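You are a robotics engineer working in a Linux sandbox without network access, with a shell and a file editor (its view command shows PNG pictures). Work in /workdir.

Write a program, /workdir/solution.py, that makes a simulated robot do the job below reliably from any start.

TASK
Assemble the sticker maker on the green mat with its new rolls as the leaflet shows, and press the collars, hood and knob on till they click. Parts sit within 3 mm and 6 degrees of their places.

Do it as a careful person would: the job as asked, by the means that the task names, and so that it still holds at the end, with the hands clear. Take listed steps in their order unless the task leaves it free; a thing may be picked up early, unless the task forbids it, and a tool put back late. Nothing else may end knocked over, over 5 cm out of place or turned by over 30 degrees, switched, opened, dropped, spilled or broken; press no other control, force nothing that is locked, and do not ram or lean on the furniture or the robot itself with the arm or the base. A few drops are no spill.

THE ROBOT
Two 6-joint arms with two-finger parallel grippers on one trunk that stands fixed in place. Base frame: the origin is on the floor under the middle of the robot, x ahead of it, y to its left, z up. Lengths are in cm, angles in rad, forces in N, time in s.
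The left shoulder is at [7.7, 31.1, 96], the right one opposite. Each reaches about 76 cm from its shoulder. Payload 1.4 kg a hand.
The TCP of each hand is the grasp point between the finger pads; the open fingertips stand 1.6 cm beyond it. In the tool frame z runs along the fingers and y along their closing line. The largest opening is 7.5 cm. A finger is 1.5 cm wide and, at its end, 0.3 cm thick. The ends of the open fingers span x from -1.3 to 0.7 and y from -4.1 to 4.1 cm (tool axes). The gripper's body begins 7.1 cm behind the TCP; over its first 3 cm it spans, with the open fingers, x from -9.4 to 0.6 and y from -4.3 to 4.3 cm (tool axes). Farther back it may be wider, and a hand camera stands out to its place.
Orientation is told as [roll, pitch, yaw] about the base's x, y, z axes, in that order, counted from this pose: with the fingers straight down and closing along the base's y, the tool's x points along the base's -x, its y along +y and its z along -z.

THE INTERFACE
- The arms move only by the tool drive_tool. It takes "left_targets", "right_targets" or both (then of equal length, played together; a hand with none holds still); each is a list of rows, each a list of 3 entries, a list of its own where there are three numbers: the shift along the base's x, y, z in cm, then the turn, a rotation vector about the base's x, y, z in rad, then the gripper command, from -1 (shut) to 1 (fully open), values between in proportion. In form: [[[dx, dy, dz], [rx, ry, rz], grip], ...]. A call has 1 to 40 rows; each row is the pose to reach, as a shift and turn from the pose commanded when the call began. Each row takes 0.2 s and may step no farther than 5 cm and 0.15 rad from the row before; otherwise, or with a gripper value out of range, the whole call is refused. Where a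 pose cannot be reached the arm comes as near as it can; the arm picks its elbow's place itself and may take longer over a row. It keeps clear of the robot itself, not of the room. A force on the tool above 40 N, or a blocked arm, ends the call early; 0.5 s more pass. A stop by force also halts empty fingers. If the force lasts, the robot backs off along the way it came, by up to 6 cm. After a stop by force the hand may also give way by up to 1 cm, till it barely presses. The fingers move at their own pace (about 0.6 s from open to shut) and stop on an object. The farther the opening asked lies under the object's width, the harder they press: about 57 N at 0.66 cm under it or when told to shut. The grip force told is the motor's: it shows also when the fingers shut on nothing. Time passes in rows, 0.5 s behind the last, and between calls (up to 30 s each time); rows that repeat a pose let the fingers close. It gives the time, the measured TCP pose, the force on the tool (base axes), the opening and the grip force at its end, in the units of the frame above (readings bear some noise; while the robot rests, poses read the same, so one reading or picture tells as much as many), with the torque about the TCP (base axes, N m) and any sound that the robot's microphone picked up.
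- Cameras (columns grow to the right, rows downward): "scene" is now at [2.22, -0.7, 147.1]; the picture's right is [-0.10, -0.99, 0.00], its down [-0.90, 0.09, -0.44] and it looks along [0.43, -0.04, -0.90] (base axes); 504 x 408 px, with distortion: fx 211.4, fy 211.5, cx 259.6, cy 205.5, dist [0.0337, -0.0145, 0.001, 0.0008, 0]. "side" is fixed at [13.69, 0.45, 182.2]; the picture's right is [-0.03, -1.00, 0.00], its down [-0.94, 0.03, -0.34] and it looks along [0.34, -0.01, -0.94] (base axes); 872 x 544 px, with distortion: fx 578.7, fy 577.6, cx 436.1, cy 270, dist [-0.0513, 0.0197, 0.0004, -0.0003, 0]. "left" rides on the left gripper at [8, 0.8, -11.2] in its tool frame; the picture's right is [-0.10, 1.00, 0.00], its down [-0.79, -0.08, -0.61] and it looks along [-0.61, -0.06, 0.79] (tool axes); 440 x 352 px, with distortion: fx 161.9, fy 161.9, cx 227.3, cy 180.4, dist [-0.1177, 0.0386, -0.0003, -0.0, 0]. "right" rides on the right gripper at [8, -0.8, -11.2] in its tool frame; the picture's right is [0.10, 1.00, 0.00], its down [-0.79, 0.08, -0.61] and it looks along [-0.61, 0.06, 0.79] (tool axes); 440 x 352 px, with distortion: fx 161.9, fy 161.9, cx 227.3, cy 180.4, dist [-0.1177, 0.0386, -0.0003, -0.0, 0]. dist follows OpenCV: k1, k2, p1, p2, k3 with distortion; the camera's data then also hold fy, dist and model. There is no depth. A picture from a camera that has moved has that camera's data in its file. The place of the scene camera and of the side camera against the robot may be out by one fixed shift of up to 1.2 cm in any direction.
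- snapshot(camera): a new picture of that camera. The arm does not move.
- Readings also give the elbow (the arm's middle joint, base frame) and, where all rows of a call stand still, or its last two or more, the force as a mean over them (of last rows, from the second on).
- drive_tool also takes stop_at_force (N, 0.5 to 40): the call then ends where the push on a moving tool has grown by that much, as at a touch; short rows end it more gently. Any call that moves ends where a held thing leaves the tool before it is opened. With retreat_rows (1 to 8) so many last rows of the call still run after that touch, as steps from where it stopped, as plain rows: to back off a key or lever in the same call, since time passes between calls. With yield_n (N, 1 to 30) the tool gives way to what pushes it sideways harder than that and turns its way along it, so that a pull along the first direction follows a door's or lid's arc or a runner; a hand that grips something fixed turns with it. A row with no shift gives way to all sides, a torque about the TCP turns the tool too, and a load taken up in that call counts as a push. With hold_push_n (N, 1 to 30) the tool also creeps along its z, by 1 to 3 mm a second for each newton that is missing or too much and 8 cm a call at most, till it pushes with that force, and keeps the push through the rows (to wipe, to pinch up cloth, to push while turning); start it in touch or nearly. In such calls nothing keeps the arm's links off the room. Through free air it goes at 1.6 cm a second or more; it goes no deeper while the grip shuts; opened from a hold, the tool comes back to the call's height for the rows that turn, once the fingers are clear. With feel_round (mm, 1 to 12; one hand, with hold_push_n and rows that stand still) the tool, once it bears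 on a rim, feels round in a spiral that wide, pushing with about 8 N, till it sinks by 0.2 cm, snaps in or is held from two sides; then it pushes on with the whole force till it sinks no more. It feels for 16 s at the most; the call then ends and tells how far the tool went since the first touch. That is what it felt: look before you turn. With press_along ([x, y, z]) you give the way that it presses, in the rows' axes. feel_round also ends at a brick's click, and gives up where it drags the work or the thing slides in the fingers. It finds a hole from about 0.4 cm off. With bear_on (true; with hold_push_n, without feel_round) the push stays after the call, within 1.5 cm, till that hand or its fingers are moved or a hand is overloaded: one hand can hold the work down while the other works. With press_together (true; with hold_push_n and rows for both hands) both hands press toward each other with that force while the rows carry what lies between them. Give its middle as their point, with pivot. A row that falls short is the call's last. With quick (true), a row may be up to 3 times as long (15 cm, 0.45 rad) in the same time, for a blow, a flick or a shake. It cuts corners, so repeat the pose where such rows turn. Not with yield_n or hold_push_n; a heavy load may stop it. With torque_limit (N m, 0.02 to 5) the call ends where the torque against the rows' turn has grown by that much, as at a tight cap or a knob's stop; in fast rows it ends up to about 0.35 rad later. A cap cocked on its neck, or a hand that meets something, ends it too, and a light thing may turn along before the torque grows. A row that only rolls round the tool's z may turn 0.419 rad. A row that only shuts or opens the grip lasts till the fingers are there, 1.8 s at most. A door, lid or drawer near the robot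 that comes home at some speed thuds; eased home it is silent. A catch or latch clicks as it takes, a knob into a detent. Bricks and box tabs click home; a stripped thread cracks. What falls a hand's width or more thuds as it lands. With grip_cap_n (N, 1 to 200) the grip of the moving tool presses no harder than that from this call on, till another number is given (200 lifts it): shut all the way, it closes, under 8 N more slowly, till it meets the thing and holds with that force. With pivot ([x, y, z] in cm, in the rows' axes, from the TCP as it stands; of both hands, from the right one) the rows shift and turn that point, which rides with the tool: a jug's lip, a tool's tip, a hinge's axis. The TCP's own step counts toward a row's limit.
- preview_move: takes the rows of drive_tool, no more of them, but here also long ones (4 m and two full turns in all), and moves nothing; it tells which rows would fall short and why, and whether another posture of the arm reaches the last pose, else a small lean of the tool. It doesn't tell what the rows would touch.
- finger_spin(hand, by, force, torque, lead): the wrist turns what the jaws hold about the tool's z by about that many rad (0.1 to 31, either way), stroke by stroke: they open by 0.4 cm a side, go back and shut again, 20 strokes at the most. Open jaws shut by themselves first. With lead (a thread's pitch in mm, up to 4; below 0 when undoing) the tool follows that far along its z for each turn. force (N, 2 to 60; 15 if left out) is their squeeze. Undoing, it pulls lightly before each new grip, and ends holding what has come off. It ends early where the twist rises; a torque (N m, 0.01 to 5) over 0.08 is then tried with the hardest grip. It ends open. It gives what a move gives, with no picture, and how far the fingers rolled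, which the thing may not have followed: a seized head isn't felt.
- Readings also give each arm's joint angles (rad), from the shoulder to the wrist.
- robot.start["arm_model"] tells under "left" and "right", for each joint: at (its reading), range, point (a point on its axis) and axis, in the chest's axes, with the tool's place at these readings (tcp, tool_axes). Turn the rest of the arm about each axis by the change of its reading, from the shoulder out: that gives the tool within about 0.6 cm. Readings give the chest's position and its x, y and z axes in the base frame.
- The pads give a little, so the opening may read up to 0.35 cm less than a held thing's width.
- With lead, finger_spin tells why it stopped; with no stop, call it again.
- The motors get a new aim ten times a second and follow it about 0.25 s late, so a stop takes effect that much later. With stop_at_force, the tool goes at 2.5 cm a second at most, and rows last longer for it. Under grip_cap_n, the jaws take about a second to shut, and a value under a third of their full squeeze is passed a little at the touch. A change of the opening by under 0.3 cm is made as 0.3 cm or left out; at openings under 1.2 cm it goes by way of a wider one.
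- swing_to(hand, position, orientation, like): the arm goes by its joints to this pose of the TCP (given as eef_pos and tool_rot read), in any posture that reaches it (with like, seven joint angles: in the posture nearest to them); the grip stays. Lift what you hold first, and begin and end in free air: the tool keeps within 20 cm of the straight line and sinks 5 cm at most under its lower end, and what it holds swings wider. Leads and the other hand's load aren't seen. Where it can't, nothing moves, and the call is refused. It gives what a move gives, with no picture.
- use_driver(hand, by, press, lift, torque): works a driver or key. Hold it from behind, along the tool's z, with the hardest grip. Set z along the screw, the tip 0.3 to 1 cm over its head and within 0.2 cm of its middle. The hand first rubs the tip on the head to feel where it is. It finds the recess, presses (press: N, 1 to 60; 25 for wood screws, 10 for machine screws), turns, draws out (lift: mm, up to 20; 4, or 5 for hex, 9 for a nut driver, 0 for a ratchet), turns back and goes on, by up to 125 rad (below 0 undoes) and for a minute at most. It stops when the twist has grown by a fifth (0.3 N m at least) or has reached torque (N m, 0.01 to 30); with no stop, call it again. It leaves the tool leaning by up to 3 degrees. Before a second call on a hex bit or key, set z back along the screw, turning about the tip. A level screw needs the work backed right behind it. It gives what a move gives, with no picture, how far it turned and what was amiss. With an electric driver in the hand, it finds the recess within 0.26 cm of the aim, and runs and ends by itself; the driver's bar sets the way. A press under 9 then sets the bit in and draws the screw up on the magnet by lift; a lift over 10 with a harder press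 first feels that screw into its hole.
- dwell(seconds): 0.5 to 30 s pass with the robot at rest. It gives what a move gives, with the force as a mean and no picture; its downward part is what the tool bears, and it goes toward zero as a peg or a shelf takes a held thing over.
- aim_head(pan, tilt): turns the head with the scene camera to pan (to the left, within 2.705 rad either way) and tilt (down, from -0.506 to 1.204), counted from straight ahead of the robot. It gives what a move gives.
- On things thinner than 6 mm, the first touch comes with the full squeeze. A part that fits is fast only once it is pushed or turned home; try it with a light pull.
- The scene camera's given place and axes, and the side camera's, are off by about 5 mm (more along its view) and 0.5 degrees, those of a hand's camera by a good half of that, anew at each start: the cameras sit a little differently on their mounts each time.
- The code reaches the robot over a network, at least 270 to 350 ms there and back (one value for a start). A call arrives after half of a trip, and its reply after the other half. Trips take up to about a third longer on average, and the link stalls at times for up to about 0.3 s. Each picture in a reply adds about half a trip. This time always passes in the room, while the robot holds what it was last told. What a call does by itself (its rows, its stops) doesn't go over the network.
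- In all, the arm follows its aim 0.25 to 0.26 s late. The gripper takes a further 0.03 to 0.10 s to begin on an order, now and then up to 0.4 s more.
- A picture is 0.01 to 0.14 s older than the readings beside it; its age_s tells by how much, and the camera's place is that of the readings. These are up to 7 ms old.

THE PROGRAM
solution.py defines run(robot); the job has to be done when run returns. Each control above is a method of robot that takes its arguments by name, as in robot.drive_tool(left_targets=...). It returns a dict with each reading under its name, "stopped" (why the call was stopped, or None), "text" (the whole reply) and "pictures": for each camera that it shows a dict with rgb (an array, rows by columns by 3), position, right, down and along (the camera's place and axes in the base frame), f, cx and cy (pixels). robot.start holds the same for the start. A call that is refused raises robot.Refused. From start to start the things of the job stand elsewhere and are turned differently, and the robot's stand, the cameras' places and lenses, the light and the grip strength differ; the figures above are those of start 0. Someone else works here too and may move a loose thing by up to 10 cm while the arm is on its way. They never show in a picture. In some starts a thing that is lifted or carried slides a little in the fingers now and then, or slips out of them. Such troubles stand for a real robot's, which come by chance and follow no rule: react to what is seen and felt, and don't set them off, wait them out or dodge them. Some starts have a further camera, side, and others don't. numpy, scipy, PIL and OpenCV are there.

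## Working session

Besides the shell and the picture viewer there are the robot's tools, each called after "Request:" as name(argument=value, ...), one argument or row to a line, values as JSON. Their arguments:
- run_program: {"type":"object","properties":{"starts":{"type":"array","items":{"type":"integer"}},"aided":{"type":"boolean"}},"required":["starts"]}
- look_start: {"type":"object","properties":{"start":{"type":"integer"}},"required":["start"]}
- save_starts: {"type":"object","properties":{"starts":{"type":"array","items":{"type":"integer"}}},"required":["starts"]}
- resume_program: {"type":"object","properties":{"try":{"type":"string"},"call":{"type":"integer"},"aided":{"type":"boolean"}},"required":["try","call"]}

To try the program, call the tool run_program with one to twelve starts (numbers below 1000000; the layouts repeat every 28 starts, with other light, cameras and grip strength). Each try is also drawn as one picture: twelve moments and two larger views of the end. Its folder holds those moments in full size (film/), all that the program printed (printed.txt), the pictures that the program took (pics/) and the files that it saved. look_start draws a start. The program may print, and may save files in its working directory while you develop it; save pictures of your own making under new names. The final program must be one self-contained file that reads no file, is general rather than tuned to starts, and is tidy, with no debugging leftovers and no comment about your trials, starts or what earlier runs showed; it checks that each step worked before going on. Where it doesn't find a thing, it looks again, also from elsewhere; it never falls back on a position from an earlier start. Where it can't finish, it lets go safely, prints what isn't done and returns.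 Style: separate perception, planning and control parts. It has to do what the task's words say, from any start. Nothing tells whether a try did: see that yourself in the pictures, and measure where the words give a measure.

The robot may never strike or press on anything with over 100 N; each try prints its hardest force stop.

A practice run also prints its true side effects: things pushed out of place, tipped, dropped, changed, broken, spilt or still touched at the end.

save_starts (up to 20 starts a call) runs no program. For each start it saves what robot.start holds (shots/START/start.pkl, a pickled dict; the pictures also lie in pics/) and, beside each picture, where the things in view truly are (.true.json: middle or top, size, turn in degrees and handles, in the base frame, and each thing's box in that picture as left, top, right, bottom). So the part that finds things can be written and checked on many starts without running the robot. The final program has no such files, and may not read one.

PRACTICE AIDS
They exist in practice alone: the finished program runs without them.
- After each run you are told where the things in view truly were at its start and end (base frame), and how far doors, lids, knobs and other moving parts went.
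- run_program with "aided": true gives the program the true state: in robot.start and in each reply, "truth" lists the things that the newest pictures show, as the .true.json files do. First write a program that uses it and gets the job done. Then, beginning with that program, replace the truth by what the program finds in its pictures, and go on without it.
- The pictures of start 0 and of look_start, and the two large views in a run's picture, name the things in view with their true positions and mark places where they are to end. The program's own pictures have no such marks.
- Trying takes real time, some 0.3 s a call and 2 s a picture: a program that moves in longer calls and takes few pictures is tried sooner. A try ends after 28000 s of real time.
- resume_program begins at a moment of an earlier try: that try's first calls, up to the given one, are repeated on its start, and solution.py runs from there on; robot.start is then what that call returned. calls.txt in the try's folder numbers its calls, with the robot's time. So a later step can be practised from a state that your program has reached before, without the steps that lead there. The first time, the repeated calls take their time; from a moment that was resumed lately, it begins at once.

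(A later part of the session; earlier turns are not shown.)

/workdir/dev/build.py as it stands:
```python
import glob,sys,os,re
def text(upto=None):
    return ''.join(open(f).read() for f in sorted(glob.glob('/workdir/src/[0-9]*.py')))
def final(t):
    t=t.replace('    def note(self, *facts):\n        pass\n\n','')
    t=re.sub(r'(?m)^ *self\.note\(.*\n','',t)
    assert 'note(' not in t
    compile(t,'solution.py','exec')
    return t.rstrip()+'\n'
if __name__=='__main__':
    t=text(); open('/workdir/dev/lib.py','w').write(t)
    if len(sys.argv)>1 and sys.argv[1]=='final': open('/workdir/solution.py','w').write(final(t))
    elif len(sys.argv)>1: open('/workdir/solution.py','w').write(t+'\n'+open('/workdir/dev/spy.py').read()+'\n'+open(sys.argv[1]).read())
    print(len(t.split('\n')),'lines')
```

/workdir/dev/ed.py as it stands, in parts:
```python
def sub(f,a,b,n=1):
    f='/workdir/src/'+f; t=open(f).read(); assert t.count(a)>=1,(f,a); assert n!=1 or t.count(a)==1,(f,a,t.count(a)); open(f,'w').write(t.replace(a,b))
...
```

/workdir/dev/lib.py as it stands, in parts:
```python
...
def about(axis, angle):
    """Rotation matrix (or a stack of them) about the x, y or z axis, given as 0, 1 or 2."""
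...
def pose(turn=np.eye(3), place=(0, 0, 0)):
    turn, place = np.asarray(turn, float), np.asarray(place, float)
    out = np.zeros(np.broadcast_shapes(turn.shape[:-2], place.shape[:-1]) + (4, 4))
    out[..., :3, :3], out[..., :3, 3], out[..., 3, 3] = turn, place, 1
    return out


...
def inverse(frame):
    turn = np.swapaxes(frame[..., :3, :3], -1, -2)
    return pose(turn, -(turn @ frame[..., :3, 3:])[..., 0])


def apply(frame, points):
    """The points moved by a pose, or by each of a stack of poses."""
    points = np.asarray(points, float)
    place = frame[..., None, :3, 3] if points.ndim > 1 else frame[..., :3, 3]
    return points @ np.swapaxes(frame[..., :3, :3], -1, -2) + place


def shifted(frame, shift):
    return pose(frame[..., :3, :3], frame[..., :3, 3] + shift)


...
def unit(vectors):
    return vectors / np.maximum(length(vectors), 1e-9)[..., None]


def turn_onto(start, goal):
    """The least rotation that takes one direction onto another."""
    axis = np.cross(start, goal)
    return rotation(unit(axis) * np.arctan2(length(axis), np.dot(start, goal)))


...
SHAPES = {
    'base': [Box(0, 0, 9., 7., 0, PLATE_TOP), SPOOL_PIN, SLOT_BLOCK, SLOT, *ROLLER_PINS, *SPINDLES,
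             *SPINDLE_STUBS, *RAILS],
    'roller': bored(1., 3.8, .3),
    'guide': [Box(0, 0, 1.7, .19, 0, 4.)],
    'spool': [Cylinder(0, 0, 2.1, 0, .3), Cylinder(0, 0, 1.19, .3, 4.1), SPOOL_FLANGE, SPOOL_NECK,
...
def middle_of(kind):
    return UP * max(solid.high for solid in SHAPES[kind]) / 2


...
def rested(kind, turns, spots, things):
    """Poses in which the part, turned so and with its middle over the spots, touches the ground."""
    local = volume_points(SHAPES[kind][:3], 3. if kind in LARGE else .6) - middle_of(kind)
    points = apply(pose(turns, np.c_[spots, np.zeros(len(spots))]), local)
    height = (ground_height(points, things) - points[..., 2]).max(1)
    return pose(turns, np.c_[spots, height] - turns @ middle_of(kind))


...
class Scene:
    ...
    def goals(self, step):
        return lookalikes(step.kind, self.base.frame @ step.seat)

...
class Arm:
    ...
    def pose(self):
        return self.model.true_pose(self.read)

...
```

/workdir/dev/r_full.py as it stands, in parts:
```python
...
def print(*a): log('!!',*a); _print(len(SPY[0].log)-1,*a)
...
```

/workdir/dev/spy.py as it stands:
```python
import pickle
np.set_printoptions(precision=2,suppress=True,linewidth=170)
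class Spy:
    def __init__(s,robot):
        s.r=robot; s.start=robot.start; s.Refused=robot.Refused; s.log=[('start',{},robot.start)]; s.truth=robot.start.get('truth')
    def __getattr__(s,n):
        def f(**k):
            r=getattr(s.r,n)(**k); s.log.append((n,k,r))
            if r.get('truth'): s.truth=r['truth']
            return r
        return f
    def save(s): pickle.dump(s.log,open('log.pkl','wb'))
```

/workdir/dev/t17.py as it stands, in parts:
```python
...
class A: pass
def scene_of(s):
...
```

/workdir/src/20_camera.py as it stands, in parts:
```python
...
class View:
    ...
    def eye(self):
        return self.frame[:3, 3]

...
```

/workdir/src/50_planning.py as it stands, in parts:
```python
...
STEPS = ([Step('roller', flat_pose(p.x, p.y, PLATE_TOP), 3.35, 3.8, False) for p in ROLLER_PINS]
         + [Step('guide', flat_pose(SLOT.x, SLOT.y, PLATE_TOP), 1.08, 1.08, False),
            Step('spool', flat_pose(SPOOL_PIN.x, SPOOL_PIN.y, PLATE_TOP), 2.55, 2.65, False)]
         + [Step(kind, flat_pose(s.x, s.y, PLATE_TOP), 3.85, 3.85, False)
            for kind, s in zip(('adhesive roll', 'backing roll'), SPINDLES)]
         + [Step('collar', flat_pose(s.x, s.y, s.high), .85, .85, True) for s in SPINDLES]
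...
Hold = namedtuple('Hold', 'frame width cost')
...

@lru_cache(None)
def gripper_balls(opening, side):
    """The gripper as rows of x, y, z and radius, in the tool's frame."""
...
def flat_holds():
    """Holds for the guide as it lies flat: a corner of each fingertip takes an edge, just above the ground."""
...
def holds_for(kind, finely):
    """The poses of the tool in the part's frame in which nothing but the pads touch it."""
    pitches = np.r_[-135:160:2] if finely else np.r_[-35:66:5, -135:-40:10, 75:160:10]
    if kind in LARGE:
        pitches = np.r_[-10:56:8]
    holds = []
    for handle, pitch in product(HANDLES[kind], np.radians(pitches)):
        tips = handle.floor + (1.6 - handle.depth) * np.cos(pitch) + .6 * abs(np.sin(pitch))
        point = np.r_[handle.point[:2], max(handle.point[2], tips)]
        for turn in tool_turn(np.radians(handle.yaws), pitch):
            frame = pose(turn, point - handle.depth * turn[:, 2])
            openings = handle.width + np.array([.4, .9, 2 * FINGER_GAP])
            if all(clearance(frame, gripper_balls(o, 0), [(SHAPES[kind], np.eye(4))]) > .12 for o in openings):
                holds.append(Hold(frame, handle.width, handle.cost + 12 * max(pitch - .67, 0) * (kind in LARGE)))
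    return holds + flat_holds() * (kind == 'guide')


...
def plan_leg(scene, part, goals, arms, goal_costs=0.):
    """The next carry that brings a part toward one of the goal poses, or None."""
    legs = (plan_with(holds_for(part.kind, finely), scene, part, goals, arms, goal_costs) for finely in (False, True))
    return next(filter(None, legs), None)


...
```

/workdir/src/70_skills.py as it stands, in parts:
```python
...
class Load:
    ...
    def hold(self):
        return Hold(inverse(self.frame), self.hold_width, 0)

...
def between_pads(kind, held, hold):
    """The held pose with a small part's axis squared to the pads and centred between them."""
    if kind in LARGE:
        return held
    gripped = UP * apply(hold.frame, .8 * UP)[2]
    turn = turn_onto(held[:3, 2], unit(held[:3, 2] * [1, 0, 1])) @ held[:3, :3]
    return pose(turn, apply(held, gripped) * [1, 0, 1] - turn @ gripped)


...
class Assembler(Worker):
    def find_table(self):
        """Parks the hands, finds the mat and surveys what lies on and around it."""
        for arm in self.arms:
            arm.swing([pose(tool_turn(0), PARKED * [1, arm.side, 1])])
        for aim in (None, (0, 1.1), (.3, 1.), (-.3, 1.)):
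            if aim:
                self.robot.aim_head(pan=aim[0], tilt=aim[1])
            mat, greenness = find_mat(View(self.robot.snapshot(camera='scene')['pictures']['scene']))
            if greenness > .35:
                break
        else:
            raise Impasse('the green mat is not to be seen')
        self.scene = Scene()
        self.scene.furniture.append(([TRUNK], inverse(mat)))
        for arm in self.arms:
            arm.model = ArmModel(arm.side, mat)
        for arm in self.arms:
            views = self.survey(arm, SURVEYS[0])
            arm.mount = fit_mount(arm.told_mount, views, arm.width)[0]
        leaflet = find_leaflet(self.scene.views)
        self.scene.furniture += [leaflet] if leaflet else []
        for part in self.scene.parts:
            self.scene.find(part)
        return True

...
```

```bash
cd /workdir/dev; cat > /tmp/e.py <<'EOF'
from ed import *
sub('50_planning.py',"""@lru_cache(None)
def holds_for(""","""def end_holds(kind):
    \"\"\"The hold by its two ends for a roller or a roll that lies crosswise.\"\"\"
    body, turn = SHAPES[kind][0], about(0, np.pi / 2)
    return [Hold(pose(turn, middle_of(kind) - max(2.2 - body.radius, .5) * turn[:, 2]), body.high, 4.)]


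@lru_cache(None)
def holds_for(""")
sub('50_planning.py',"""    return holds + flat_holds() * (kind == 'guide')
""","""    return holds + (flat_holds() if kind == 'guide' else end_holds(kind) if 'roll' in kind else [])
""")
sub('70_skills.py',"""    turn = turn_onto(held[:3, 2], unit(held[:3, 2] * [1, 0, 1])) @ held[:3, :3]
""","""    square = [0, 1, 0] if abs(hold.frame[2, 1]) > .5 else [1, 0, 1]
    turn = turn_onto(held[:3, 2], unit(held[:3, 2] * square)) @ held[:3, :3]
""")
sub('70_skills.py',"if greenness > .35:","if greenness > .3:")
EOF
PYTHONPATH=. python /tmp/e.py; python build.py r_full.py; cat > t76.py <<'EOF'
from t17 import *
A.mount=pose(np.eye(3),[8,0,-11.2])
def one(a):
    kind,x,y=a; sc,arms,mat=scene_of(26); out='%s %d %d: '%a
    for p in sc.parts:
        if p.kind not in('base','hood') and p.frame is not None: p.frame=shifted(p.frame,[0,0,-50])
    p=[p for p in sc.parts if p.kind==kind][0]; st=[s for s in STEPS if s.kind==kind][0]
    spot=apply(inverse(mat),np.array([x,y,75.]))[:2]
    for yaw in range(0,180,20):
        p.frame=rested(kind,(about(2,np.radians(yaw))@about(1,np.pi/2))[None],spot[None],[])[0]
        leg=plan_leg(sc,p,sc.goals(st),arms); out+=' -' if leg is None else ' %s%.0f'%('E' if leg.hold.width==3.8 else '',leg.cost)
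    return out
from multiprocessing import Pool
for o in Pool(2).imap(one,[(k,x,y) for k in('roller','backing roll') for x,y in((55,21),(60,21),(63.3,21.4),(67,20))]): print(o,flush=True)
EOF
time python t76.py
```

```text
2361 lines
roller 55 21:  17 17 17 16 12 12 12 12 12
roller 60 21:  17 18 18 17 16 12 12 12 12
roller 63 21:  18 18 18 18 E21 16 12 12 12
roller 67 20:  19 19 21 E21 E21 E21 12 12 12
backing roll 55 21:  15 15 15 14 11 11 11 11 11
backing roll 60 21:  16 16 16 16 13 11 11 11 11
backing roll 63 21:  16 16 16 16 E19 12 11 11 11
backing roll 67 20:  17 17 18 E20 E20 14 11 11 11
real	1m9.788s
user	2m14.139s
sys	0m1.231s
```

```bash
cd /workdir/dev; python build.py r_drop.py
```

```text
2361 lines
```

Request:
run_program(
  starts=[54,53,1061,1095,1027,1046,1004,1022],
  aided=true,
)

```text
start 54: the program ran to its end; ended at 1074 s after 577 calls; force stops 0; side effects: none; picture: runs/052_start54/film.png
truly, at the start (base frame, cm): sticker maker base middle [48.4, -3.5, 77.8], turned -88.0 degrees; adhesive roll middle [46.3, 26.6, 76.8], turned -137.0 degrees; pinch roller middle [32.9, 1.2, 76.8], turned 94.0 degrees; backing paper roll middle [61.0, 15.5, 76.6], turned -174.0 degrees; pinch roller middle [62.2, 21.1, 75.0], turned 87.0 degrees; take-up spool middle [29.4, -5.4, 78.2], turned 17.0 degrees; exit guide middle [34.6, -10.0, 76.9], turned -88.0 degrees; retaining collar middle [54.5, 12.2, 75.4], turned 164.0 degrees; retaining collar middle [46.7, 19.1, 75.4], turned -107.0 degrees; clear hood middle [53.4, -26.7, 78.5], turned -7.0 degrees; winding knob middle [60.7, -11.7, 75.8], turned -131.0 degrees; green project board middle [44.9, -3.6, 74.9], turned -88.0 degrees
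truly, at the end (base frame, cm): sticker maker base middle [43.0, -3.0, 77.8], turned -85.0 degrees; adhesive roll middle [45.9, 2.4, 77.8], turned -170.0 degrees; pinch roller middle [44.1, -4.0, 77.8], turned 90.0 degrees; backing paper roll middle [39.2, 1.7, 77.8], turned 144.0 degrees; pinch roller middle [42.0, -4.2, 77.8], turned -36.0 degrees; take-up spool middle [46.9, -8.1, 79.2], turned -35.0 degrees; exit guide middle [41.9, -8.6, 77.9], turned -85.0 degrees; retaining collar middle [39.3, 1.8, 80.3], turned 136.0 degrees; retaining collar middle [45.8, 2.4, 80.3], turned -130.0 degrees; clear hood middle [43.0, -2.9, 79.6], turned -85.0 degrees; winding knob middle [46.9, -8.1, 82.3], turned 160.0 degrees
51 TEST DROP roller [16. 24.  9.]
52 Note: test.
52 Note: the roller slipped out of the fingers.
113 Note: the hand does not get to the roller.
117 The roller is no longer where it was.
117 Note: the roller has been moved.
121 The base is no longer where it was.
527 TEST DROP knob [ 9. -7. 12.]
528 Note: test.
528 Note: the knob slipped out of the fingers.
542 Note: the hand does not get to the knob.
577 LEFT []

start 53: the program ran to its end; ended at 510 s after 258 calls; force stops 0; side effects: none; picture: runs/052_start53/film.png
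truly, at the start (base frame, cm): sticker maker base middle [65.8, -3.4, 77.8], turned 83.0 degrees; adhesive roll middle [62.8, 27.6, 76.8], turned -5.0 degrees; pinch roller middle [36.4, 21.2, 75.0], turned 94.0 degrees; backing paper roll middle [59.8, 11.7, 76.8], turned -26.0 degrees; pinch roller middle [53.9, 26.3, 76.8], turned -25.0 degrees; take-up spool middle [44.9, 25.3, 78.2], turned -84.0 degrees; exit guide middle [44.5, -8.7, 76.9], turned -91.0 degrees; retaining collar middle [42.1, 14.3, 75.4], turned -140.0 degrees; retaining collar middle [46.2, -12.8, 75.4], turned -179.0 degrees; clear hood middle [51.3, -26.6, 78.5], turned -99.0 degrees; winding knob middle [39.4, -4.1, 75.8], turned 90.0 degrees
truly, at the end (base frame, cm): sticker maker base middle [55.1, -2.8, 77.8], turned 98.0 degrees; adhesive roll middle [62.8, 27.6, 76.8], turned -5.0 degrees; pinch roller middle [53.9, -1.8, 77.8], turned -67.0 degrees; backing paper roll middle [59.8, 11.7, 76.8], turned -26.0 degrees; pinch roller middle [55.9, -1.5, 77.8], turned -11.0 degrees; take-up spool middle [44.9, 25.3, 78.2], turned -84.0 degrees; exit guide middle [47.3, -9.2, 75.6], turned 179.0 degrees; retaining collar middle [42.1, 14.3, 75.4], turned -140.0 degrees; retaining collar middle [46.2, -12.8, 75.4], turned -179.0 degrees; clear hood middle [51.3, -26.6, 78.5], turned -99.0 degrees; winding knob middle [39.4, -4.1, 75.8], turned 90.0 degrees
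181 TEST DROP guide [-5. -0. 12.]
182 Note: test.
182 Note: the guide slipped out of the fingers.
198 Note: the fingers did not shut on the guide.
219 Note: the fingers did not shut on the guide.
241 TEST DROP guide [-4. -0. 12.]
242 Note: test.
242 Note: the guide slipped out of the fingers.
257 Cannot go on: there is no way to take the guide to its place
258 LEFT ['guide', 'spool', 'adhesive roll', 'backing roll', 'collar', 'collar', 'hood', 'knob']

start 1061: the program ran to its end; ended at 1688 s after 623 calls; force stops 0; side effects: none; picture: runs/052_start1061/film.png
truly, at the start (base frame, cm): sticker maker base middle [65.8, -3.4, 77.8], turned 83.0 degrees; adhesive roll middle [62.8, 27.5, 76.8], turned -5.0 degrees; pinch roller middle [36.5, 21.2, 75.0], turned 94.0 degrees; backing paper roll middle [59.8, 11.7, 76.8], turned -26.0 degrees; pinch roller middle [53.9, 26.3, 76.8], turned -25.0 degrees; take-up spool middle [44.9, 25.3, 78.2], turned -84.0 degrees; exit guide middle [44.5, -8.7, 76.9], turned -91.0 degrees; retaining collar middle [42.1, 14.3, 75.4], turned -140.0 degrees; retaining collar middle [46.2, -12.8, 75.4], turned -179.0 degrees; clear hood middle [51.3, -26.6, 78.5], turned -99.0 degrees; winding knob middle [39.4, -4.1, 75.8], turned 90.0 degrees; green project board middle [55.1, -2.9, 74.9], turned -91.0 degrees
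truly, at the end (base frame, cm): sticker maker base middle [56.3, -3.2, 77.8], turned 80.0 degrees; adhesive roll middle [62.8, 27.5, 76.8], turned -5.0 degrees; pinch roller middle [41.2, 8.4, 75.9], turned -125.0 degrees; backing paper roll middle [59.8, 11.7, 76.8], turned -26.0 degrees; pinch roller middle [53.9, 26.3, 76.8], turned -25.0 degrees; take-up spool middle [44.9, 25.3, 78.2], turned -84.0 degrees; exit guide middle [44.5, -8.7, 76.9], turned -91.0 degrees; retaining collar middle [42.1, 14.3, 75.4], turned -140.0 degrees; retaining collar middle [46.2, -12.8, 75.4], turned -179.0 degrees; clear hood middle [51.3, -26.6, 78.5], turned -99.0 degrees; winding knob middle [39.4, -4.1, 75.8], turned 90.0 degrees
45 Note: the right hand was stopped (stopped in row 8 (right hand): the held thing left the tool; the commanded pose is now the measured one).
45 Note: the base slipped out of the fingers.
55 The base is no longer where it was.
55 Note: the base has been moved.
92 Note: the right hand was stopped (stopped in row 9 (right hand): the held thing left the tool; the commanded pose is now the measured one).
92 Note: the roller slipped out of the fingers.
622 Cannot go on: too much went amiss
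623 LEFT ['roller', 'roller', 'guide', 'spool', 'adhesive roll', 'backing roll', 'collar', 'collar', 'hood', 'knob']

start 1095: the program ran to its end; ended at 1085 s after 606 calls; force stops 0; side effects: none; picture: runs/052_start1095/film.png
truly, at the start (base frame, cm): sticker maker base middle [54.3, 5.5, 77.8], turned 166.0 degrees; adhesive roll middle [32.2, 20.5, 76.8], turned 107.0 degrees; pinch roller middle [31.7, -2.3, 76.8], turned -68.0 degrees; backing paper roll middle [50.2, 31.5, 76.8], turned 135.0 degrees; pinch roller middle [60.8, 28.9, 76.8], turned 42.0 degrees; take-up spool middle [34.3, -22.3, 78.2], turned -95.0 degrees; exit guide middle [34.5, -3.0, 76.9], turned -90.0 degrees; retaining collar middle [29.8, -9.6, 75.4], turned 5.0 degrees; retaining collar middle [61.5, 21.0, 75.1], turned 24.0 degrees; clear hood middle [51.0, -19.2, 78.5], turned -90.0 degrees; winding knob middle [40.4, -11.7, 75.8], turned -155.0 degrees; green project board middle [45.0, 3.0, 74.9], turned -90.0 degrees
truly, at the end (base frame, cm): sticker maker base middle [49.0, 9.0, 77.8], turned 166.0 degrees; adhesive roll middle [53.1, 4.6, 77.8], turned 37.0 degrees; pinch roller middle [47.6, 8.2, 77.8], turned -134.0 degrees; backing paper roll middle [54.7, 11.0, 77.8], turned 111.0 degrees; pinch roller middle [48.2, 10.2, 77.8], turned -57.0 degrees; take-up spool middle [42.9, 7.0, 79.2], turned -67.0 degrees; exit guide middle [44.0, 11.8, 77.9], turned 166.0 degrees; retaining collar middle [53.1, 4.5, 80.3], turned 29.0 degrees; retaining collar middle [54.7, 10.9, 80.3], turned 7.0 degrees; clear hood middle [49.0, 8.9, 79.6], turned 166.0 degrees; winding knob middle [42.9, 7.0, 82.3], turned -126.0 degrees
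100 The collar has slid in the fingers.
104 The collar has slid in the fingers.
317 TEST DROP backing roll [ 6. 27. 13.]
318 Note: test.
318 Note: the backing roll slipped out of the fingers.
338 Note: the left hand was stopped (stopped in row 5 (left hand): the held thing left the tool; the commanded pose is now the measured one).
338 Note: the backing roll slipped out of the fingers.
449 The collar has slid in the fingers.
535 The hood has slid in the fingers.
567 TEST DROP knob [ -4. -13.  12.]
568 Note: test.
568 Note: the knob slipped out of the fingers.
606 LEFT []

start 1027: the program ran to its end; ended at 1836 s after 1003 calls; force stops 0; side effects: none; picture: runs/052_start1027/film.png
truly, at the start (base frame, cm): sticker maker base middle [61.8, -3.6, 77.8], turned 34.0 degrees; adhesive roll middle [62.3, 29.3, 76.6], turned -49.0 degrees; pinch roller middle [38.1, 7.5, 76.8], turned -90.0 degrees; backing paper roll middle [43.4, 24.2, 76.8], turned -97.0 degrees; pinch roller middle [66.2, 20.6, 76.8], turned 48.0 degrees; take-up spool middle [56.5, 20.5, 78.2], turned -132.0 degrees; exit guide middle [43.3, -10.9, 76.9], turned -90.0 degrees; retaining collar middle [49.0, 25.8, 75.4], turned 85.0 degrees; retaining collar middle [56.9, 14.6, 75.4], turned 2.0 degrees; clear hood middle [57.8, -27.4, 78.5], turned -15.0 degrees; winding knob middle [39.0, -10.8, 75.8], turned -153.0 degrees; green project board middle [53.8, -4.9, 74.9], turned -90.0 degrees
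truly, at the end (base frame, cm): sticker maker base middle [57.3, -1.4, 77.8], turned 35.0 degrees; adhesive roll middle [51.3, -1.5, 77.8], turned -44.0 degrees; pinch roller middle [57.6, 0.2, 77.8], turned -89.0 degrees; backing paper roll middle [55.0, -6.9, 77.8], turned -93.0 degrees; pinch roller middle [58.8, -1.5, 77.8], turned 6.0 degrees; take-up spool middle [59.8, 4.5, 79.2], turned -149.0 degrees; exit guide middle [62.9, 0.6, 78.4], turned -145.0 degrees; retaining collar middle [51.3, -1.5, 80.3], turned 54.0 degrees; retaining collar middle [55.1, -6.9, 80.3], turned -47.0 degrees; clear hood middle [57.3, -1.4, 79.6], turned 35.0 degrees; winding knob middle [39.0, -10.9, 75.8], turned -153.0 degrees; green project board middle [53.8, -4.9, 74.9], turned -90.0 degrees
88 The base is no longer where it was.
97 Note: the base has been moved.
204 TEST DROP guide [-5. -4. 13.]
205 Note: test.
205 Note: the guide slipped out of the fingers.
396 Note: the guide does not go onto its place.
528 Note: the guide does not go onto its place.
666 Note: the guide does not go onto its place.
675 The guide is no longer where it was.
675 Note: the guide has been moved.
773 The guide has slid in the fingers.
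1003 Traceback (most recent call last):
  File "solution.py", line 2412, in run
    try: stage()
         ~~~~~^^
  File "solution.py", line 2342, in assemble
    self.persist(self.advance, step)
    ~~~~~~~~~~~~^^^^^^^^^^^^^^^^^^^^
  File "solution.py", line 2328, in persist
    if action(*arguments):
       ~~~~~~^^^^^^^^^^^^
  File "solution.py", line 2314, in advance
    self.pick(part, leg)
    ~~~~~~~~~^^^^^^^^^^^
  File "solution.py", line 2001, in pick
    self.refit(part, self.look())
                     ~~~~~~~~~^^
  File "solution.py", line 2401, in look
    if len(SPY[0].log)>1000: raise Stop()
                             ^^^^^^^^^^^^
<run_path>.Stop

start 1046: the program ran to its end; ended at 874 s after 478 calls; force stops 0; side effects: none; picture: runs/052_start1046/film.png
truly, at the start (base frame, cm): sticker maker base middle [58.0, -8.1, 77.8], turned 100.0 degrees; adhesive roll middle [45.4, 24.0, 76.8], turned 179.0 degrees; pinch roller middle [39.9, 23.2, 76.8], turned 39.0 degrees; backing paper roll middle [56.9, 24.6, 76.8], turned -77.0 degrees; pinch roller middle [50.1, 16.8, 76.8], turned 123.0 degrees; take-up spool middle [37.1, 3.0, 78.2], turned 44.0 degrees; exit guide middle [39.4, -14.3, 76.9], turned -90.0 degrees; retaining collar middle [59.7, 15.7, 75.4], turned 11.0 degrees; retaining collar middle [43.5, 14.3, 75.4], turned -76.0 degrees; clear hood middle [57.3, -33.1, 78.5], turned 115.0 degrees; winding knob middle [36.5, -30.6, 75.8], turned -109.0 degrees; green project board middle [49.8, -8.3, 74.9], turned -90.0 degrees
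truly, at the end (base frame, cm): sticker maker base middle [53.6, -8.0, 77.8], turned 98.0 degrees; adhesive roll middle [51.0, -13.5, 77.8], turned 173.0 degrees; pinch roller middle [54.5, -6.8, 77.8], turned -3.0 degrees; backing paper roll middle [57.6, -12.6, 77.8], turned -75.0 degrees; pinch roller middle [52.4, -7.1, 77.8], turned 112.0 degrees; take-up spool middle [49.5, -3.1, 79.2], turned 5.0 degrees; exit guide middle [54.4, -2.4, 77.9], turned -82.0 degrees; retaining collar middle [57.5, -12.6, 80.3], turned -44.0 degrees; retaining collar middle [51.0, -13.5, 80.3], turned -78.0 degrees; clear hood middle [53.6, -8.1, 79.6], turned 98.0 degrees; winding knob middle [49.5, -3.1, 82.3], turned -73.0 degrees
72 TEST DROP roller [ 4. 12.  9.]
73 Note: test.
73 Note: the roller slipped out of the fingers.
83 The roller is no longer where it was.
83 Note: the roller has been moved.
239 The adhesive roll has slid in the fingers.
440 TEST DROP knob [ -6. -15.  13.]
441 Note: test.
441 Note: the knob slipped out of the fingers.
478 LEFT []

start 1004: the program ran to its end; ended at 776 s after 418 calls; force stops 0; side effects: none; picture: runs/052_start1004/film.png
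truly, at the start (base frame, cm): sticker maker base middle [48.5, 7.0, 77.8], turned -88.0 degrees; adhesive roll middle [55.7, 26.4, 76.8], turned 20.0 degrees; pinch roller middle [39.5, 18.3, 76.8], turned -160.0 degrees; backing paper roll middle [46.2, 41.4, 76.5], turned 94.0 degrees; pinch roller middle [37.7, 36.1, 76.8], turned -111.0 degrees; take-up spool middle [30.6, 34.7, 78.2], turned -138.0 degrees; exit guide middle [34.7, 0.6, 76.9], turned -88.0 degrees; retaining collar middle [39.7, -10.0, 75.4], turned -131.0 degrees; retaining collar middle [55.4, 33.2, 75.4], turned -43.0 degrees; clear hood middle [51.8, -15.0, 78.5], turned -88.0 degrees; winding knob middle [33.5, -6.9, 75.8], turned 53.0 degrees
truly, at the end (base frame, cm): sticker maker base middle [48.1, 6.8, 77.8], turned -88.0 degrees; adhesive roll middle [51.2, 12.0, 77.8], turned -58.0 degrees; pinch roller middle [49.2, 5.7, 77.8], turned -154.0 degrees; backing paper roll middle [44.7, 11.8, 77.8], turned 148.0 degrees; pinch roller middle [47.1, 5.6, 77.8], turned -121.0 degrees; take-up spool middle [51.7, 1.6, 79.2], turned -67.0 degrees; exit guide middle [46.7, 1.3, 77.9], turned -89.0 degrees; retaining collar middle [44.6, 11.8, 80.3], turned -111.0 degrees; retaining collar middle [51.2, 12.0, 80.3], turned -64.0 degrees; clear hood middle [48.1, 6.9, 79.6], turned -88.0 degrees; winding knob middle [51.7, 1.6, 82.3], turned 77.0 degrees
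52 TEST DROP backing roll [ 2. 33.  6.]
53 Note: test.
53 Note: the backing roll slipped out of the fingers.
219 TEST DROP adhesive roll [11. 19. 12.]
220 Note: test.
220 Note: the adhesive roll slipped out of the fingers.
241 The collar is no longer where it was.
418 LEFT []

start 1022: the program ran to its end; ended at 675 s after 392 calls; force stops 0; side effects: none; picture: runs/052_start1022/film.png
truly, at the start (base frame, cm): sticker maker base middle [47.3, -14.0, 77.8], turned -89.0 degrees; adhesive roll middle [45.2, 15.1, 76.8], turned -11.0 degrees; pinch roller middle [33.4, -12.0, 76.8], turned -2.0 degrees; backing paper roll middle [53.3, 8.9, 76.8], turned 27.0 degrees; pinch roller middle [38.4, 16.2, 76.8], turned -152.0 degrees; take-up spool middle [28.4, -21.8, 78.2], turned 77.0 degrees; exit guide middle [33.4, -20.3, 76.9], turned -89.0 degrees; retaining collar middle [52.2, 17.1, 75.4], turned 77.0 degrees; retaining collar middle [32.1, -15.5, 75.4], turned 2.0 degrees; clear hood middle [53.0, -32.9, 78.5], turned -9.0 degrees; winding knob middle [28.2, -28.6, 75.8], turned 90.0 degrees; green project board middle [43.8, -14.1, 74.9], turned -89.0 degrees
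truly, at the end (base frame, cm): sticker maker base middle [47.2, -14.0, 77.8], turned -89.0 degrees; adhesive roll middle [50.4, -8.8, 77.8], turned -30.0 degrees; pinch roller middle [48.3, -15.2, 77.8], turned -26.0 degrees; backing paper roll middle [43.8, -9.1, 77.8], turned 13.0 degrees; pinch roller middle [46.2, -15.2, 77.8], turned 160.0 degrees; take-up spool middle [50.8, -19.3, 79.2], turned 37.0 degrees; exit guide middle [45.8, -19.6, 77.9], turned -88.0 degrees; retaining collar middle [43.8, -9.1, 80.3], turned 43.0 degrees; retaining collar middle [50.4, -8.9, 80.3], turned -50.0 degrees; clear hood middle [47.2, -14.0, 79.6], turned -89.0 degrees; winding knob middle [50.8, -19.3, 82.3], turned 67.0 degrees
106 The guide has slid in the fingers.
129 TEST DROP spool [-1. -5. 14.]
130 Note: test.
130 Note: the spool slipped out of the fingers.
252 TEST DROP collar [-8.  0. 11.]
253 Note: test.
253 Note: the collar slipped out of the fingers.
392 LEFT []
```

```bash
cd /workdir/dev; cat lg.sh; wc -l ../src/*; wc -l ../runs/052_start1061/log.txt; sed -n 1,90p ../runs/052_start1061/log.txt | cut -c1-220
```

```text
#!/bin/bash
# lg.sh RUN a b [exclude-regex]
awk -v a=$2 -v b=$3 '$1>=a && $1<=b && $2!="dwell" && $2!="short"' /workdir/runs/$1/log.txt | grep -vE "${4:-ZZZ}" | sed 's/  */ /g' | cut -c1-150
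    15 ../src/00_head.py
   168 ../src/10_geometry.py
   323 ../src/20_camera.py
   200 ../src/30_shapes.py
   415 ../src/40_finding.py
   378 ../src/50_planning.py
   271 ../src/60_arm.py
   590 ../src/70_skills.py
  2360 total
31 ../runs/052_start1061/log.txt
  32 LEG base right c9.2 w1.2 take y24 p30 [10.65 -0.3 ] t0 put y24 p30 [0. 2.] t0 
  34    refit base [-0.3 -0.4 0.0 | 0.0 -0.0 -0.1] 0.52 n685  
  36    refit base [-0.0 0.1 0.0 | 0.0 -0.0 -0.0] 0.53 n630  
  40    refit base [-0.0 0.0 0.0 | 0.0 -0.0 -0.1] 0.52 n534  
  40    grasp [-0.6 0.9 1.5 | 0.1 -0.2 0.0]
  42    held [-0.8 0.3 -1.6 | -0.2 -0.2 -0.3] [0.0 0.0 0.0 | 0.0 0.0 0.0] 1.12
  44    inhand  w1.12 T(1.2 0.0 -0.4 t2/2) 
  45 !! Note: the right hand was stopped (stopped in row 8 (right hand): the held thing left the tool; the commanded pose is now the measured one).
  45 !! Note: the base slipped out of the fingers.
  53 LEG base right c8.0 w0.6 take y21 p38 [ 7.1  -1.58] t0 put y21 p38 [0. 2.] t0 
  55 !! The base is no longer where it was.
  55 !! Note: the base has been moved.
  69 LEG roller right c12.9 w2.0 take y6 p45 [-17.3   23.86] t90 put y150 p-45 [-12.   8.] t0 relay
  73    refit roller [-0.1 -0.1 -0.0 | 0.0 -0.0 -0.9] 0.64 n157 T(1.8 0.9 0.0 t90/90) 
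  77    refit roller [0.7 -0.5 -0.0 | -0.0 0.0 -0.2] 0.69 n59 T(1.1 1.3 0.0 t90/90) OFFGRID
  82    refit roller [0.4 0.5 -0.0 | 0.0 -0.0 0.6] 0.72 n53 T(0.7 1.0 0.0 t90/90) OFFGRID
  82    grasp [0.7 0.7 0.0 | 0.2 -0.2 0.5]
  86    held [0.1 0.0 -0.7 | 0.0 -0.3 -0.0] [-0.0 -0.1 0.0 | 0.2 0.0 0.2] 1.87
  90    inhand  w1.87 T(1.2 0.5 -1.6 t89/89) OFFGRID
  92 !! Note: the right hand was stopped (stopped in row 9 (right hand): the held thing left the tool; the commanded pose is now the measured one).
  92 !! Note: the roller slipped out of the fingers.
 622 !! Cannot go on: too much went amiss
 623 !! LEFT ['roller', 'roller', 'guide', 'spool', 'adhesive roll', 'backing roll', 'collar', 'collar', 'hood', 'knob']
 623 cpu 120
 623 dwell 76
 623 dwell 81
 623 dwell 85
 623 dwell 89
 623 dwell 390
 623 dwell 424
 623 dwell 578
```

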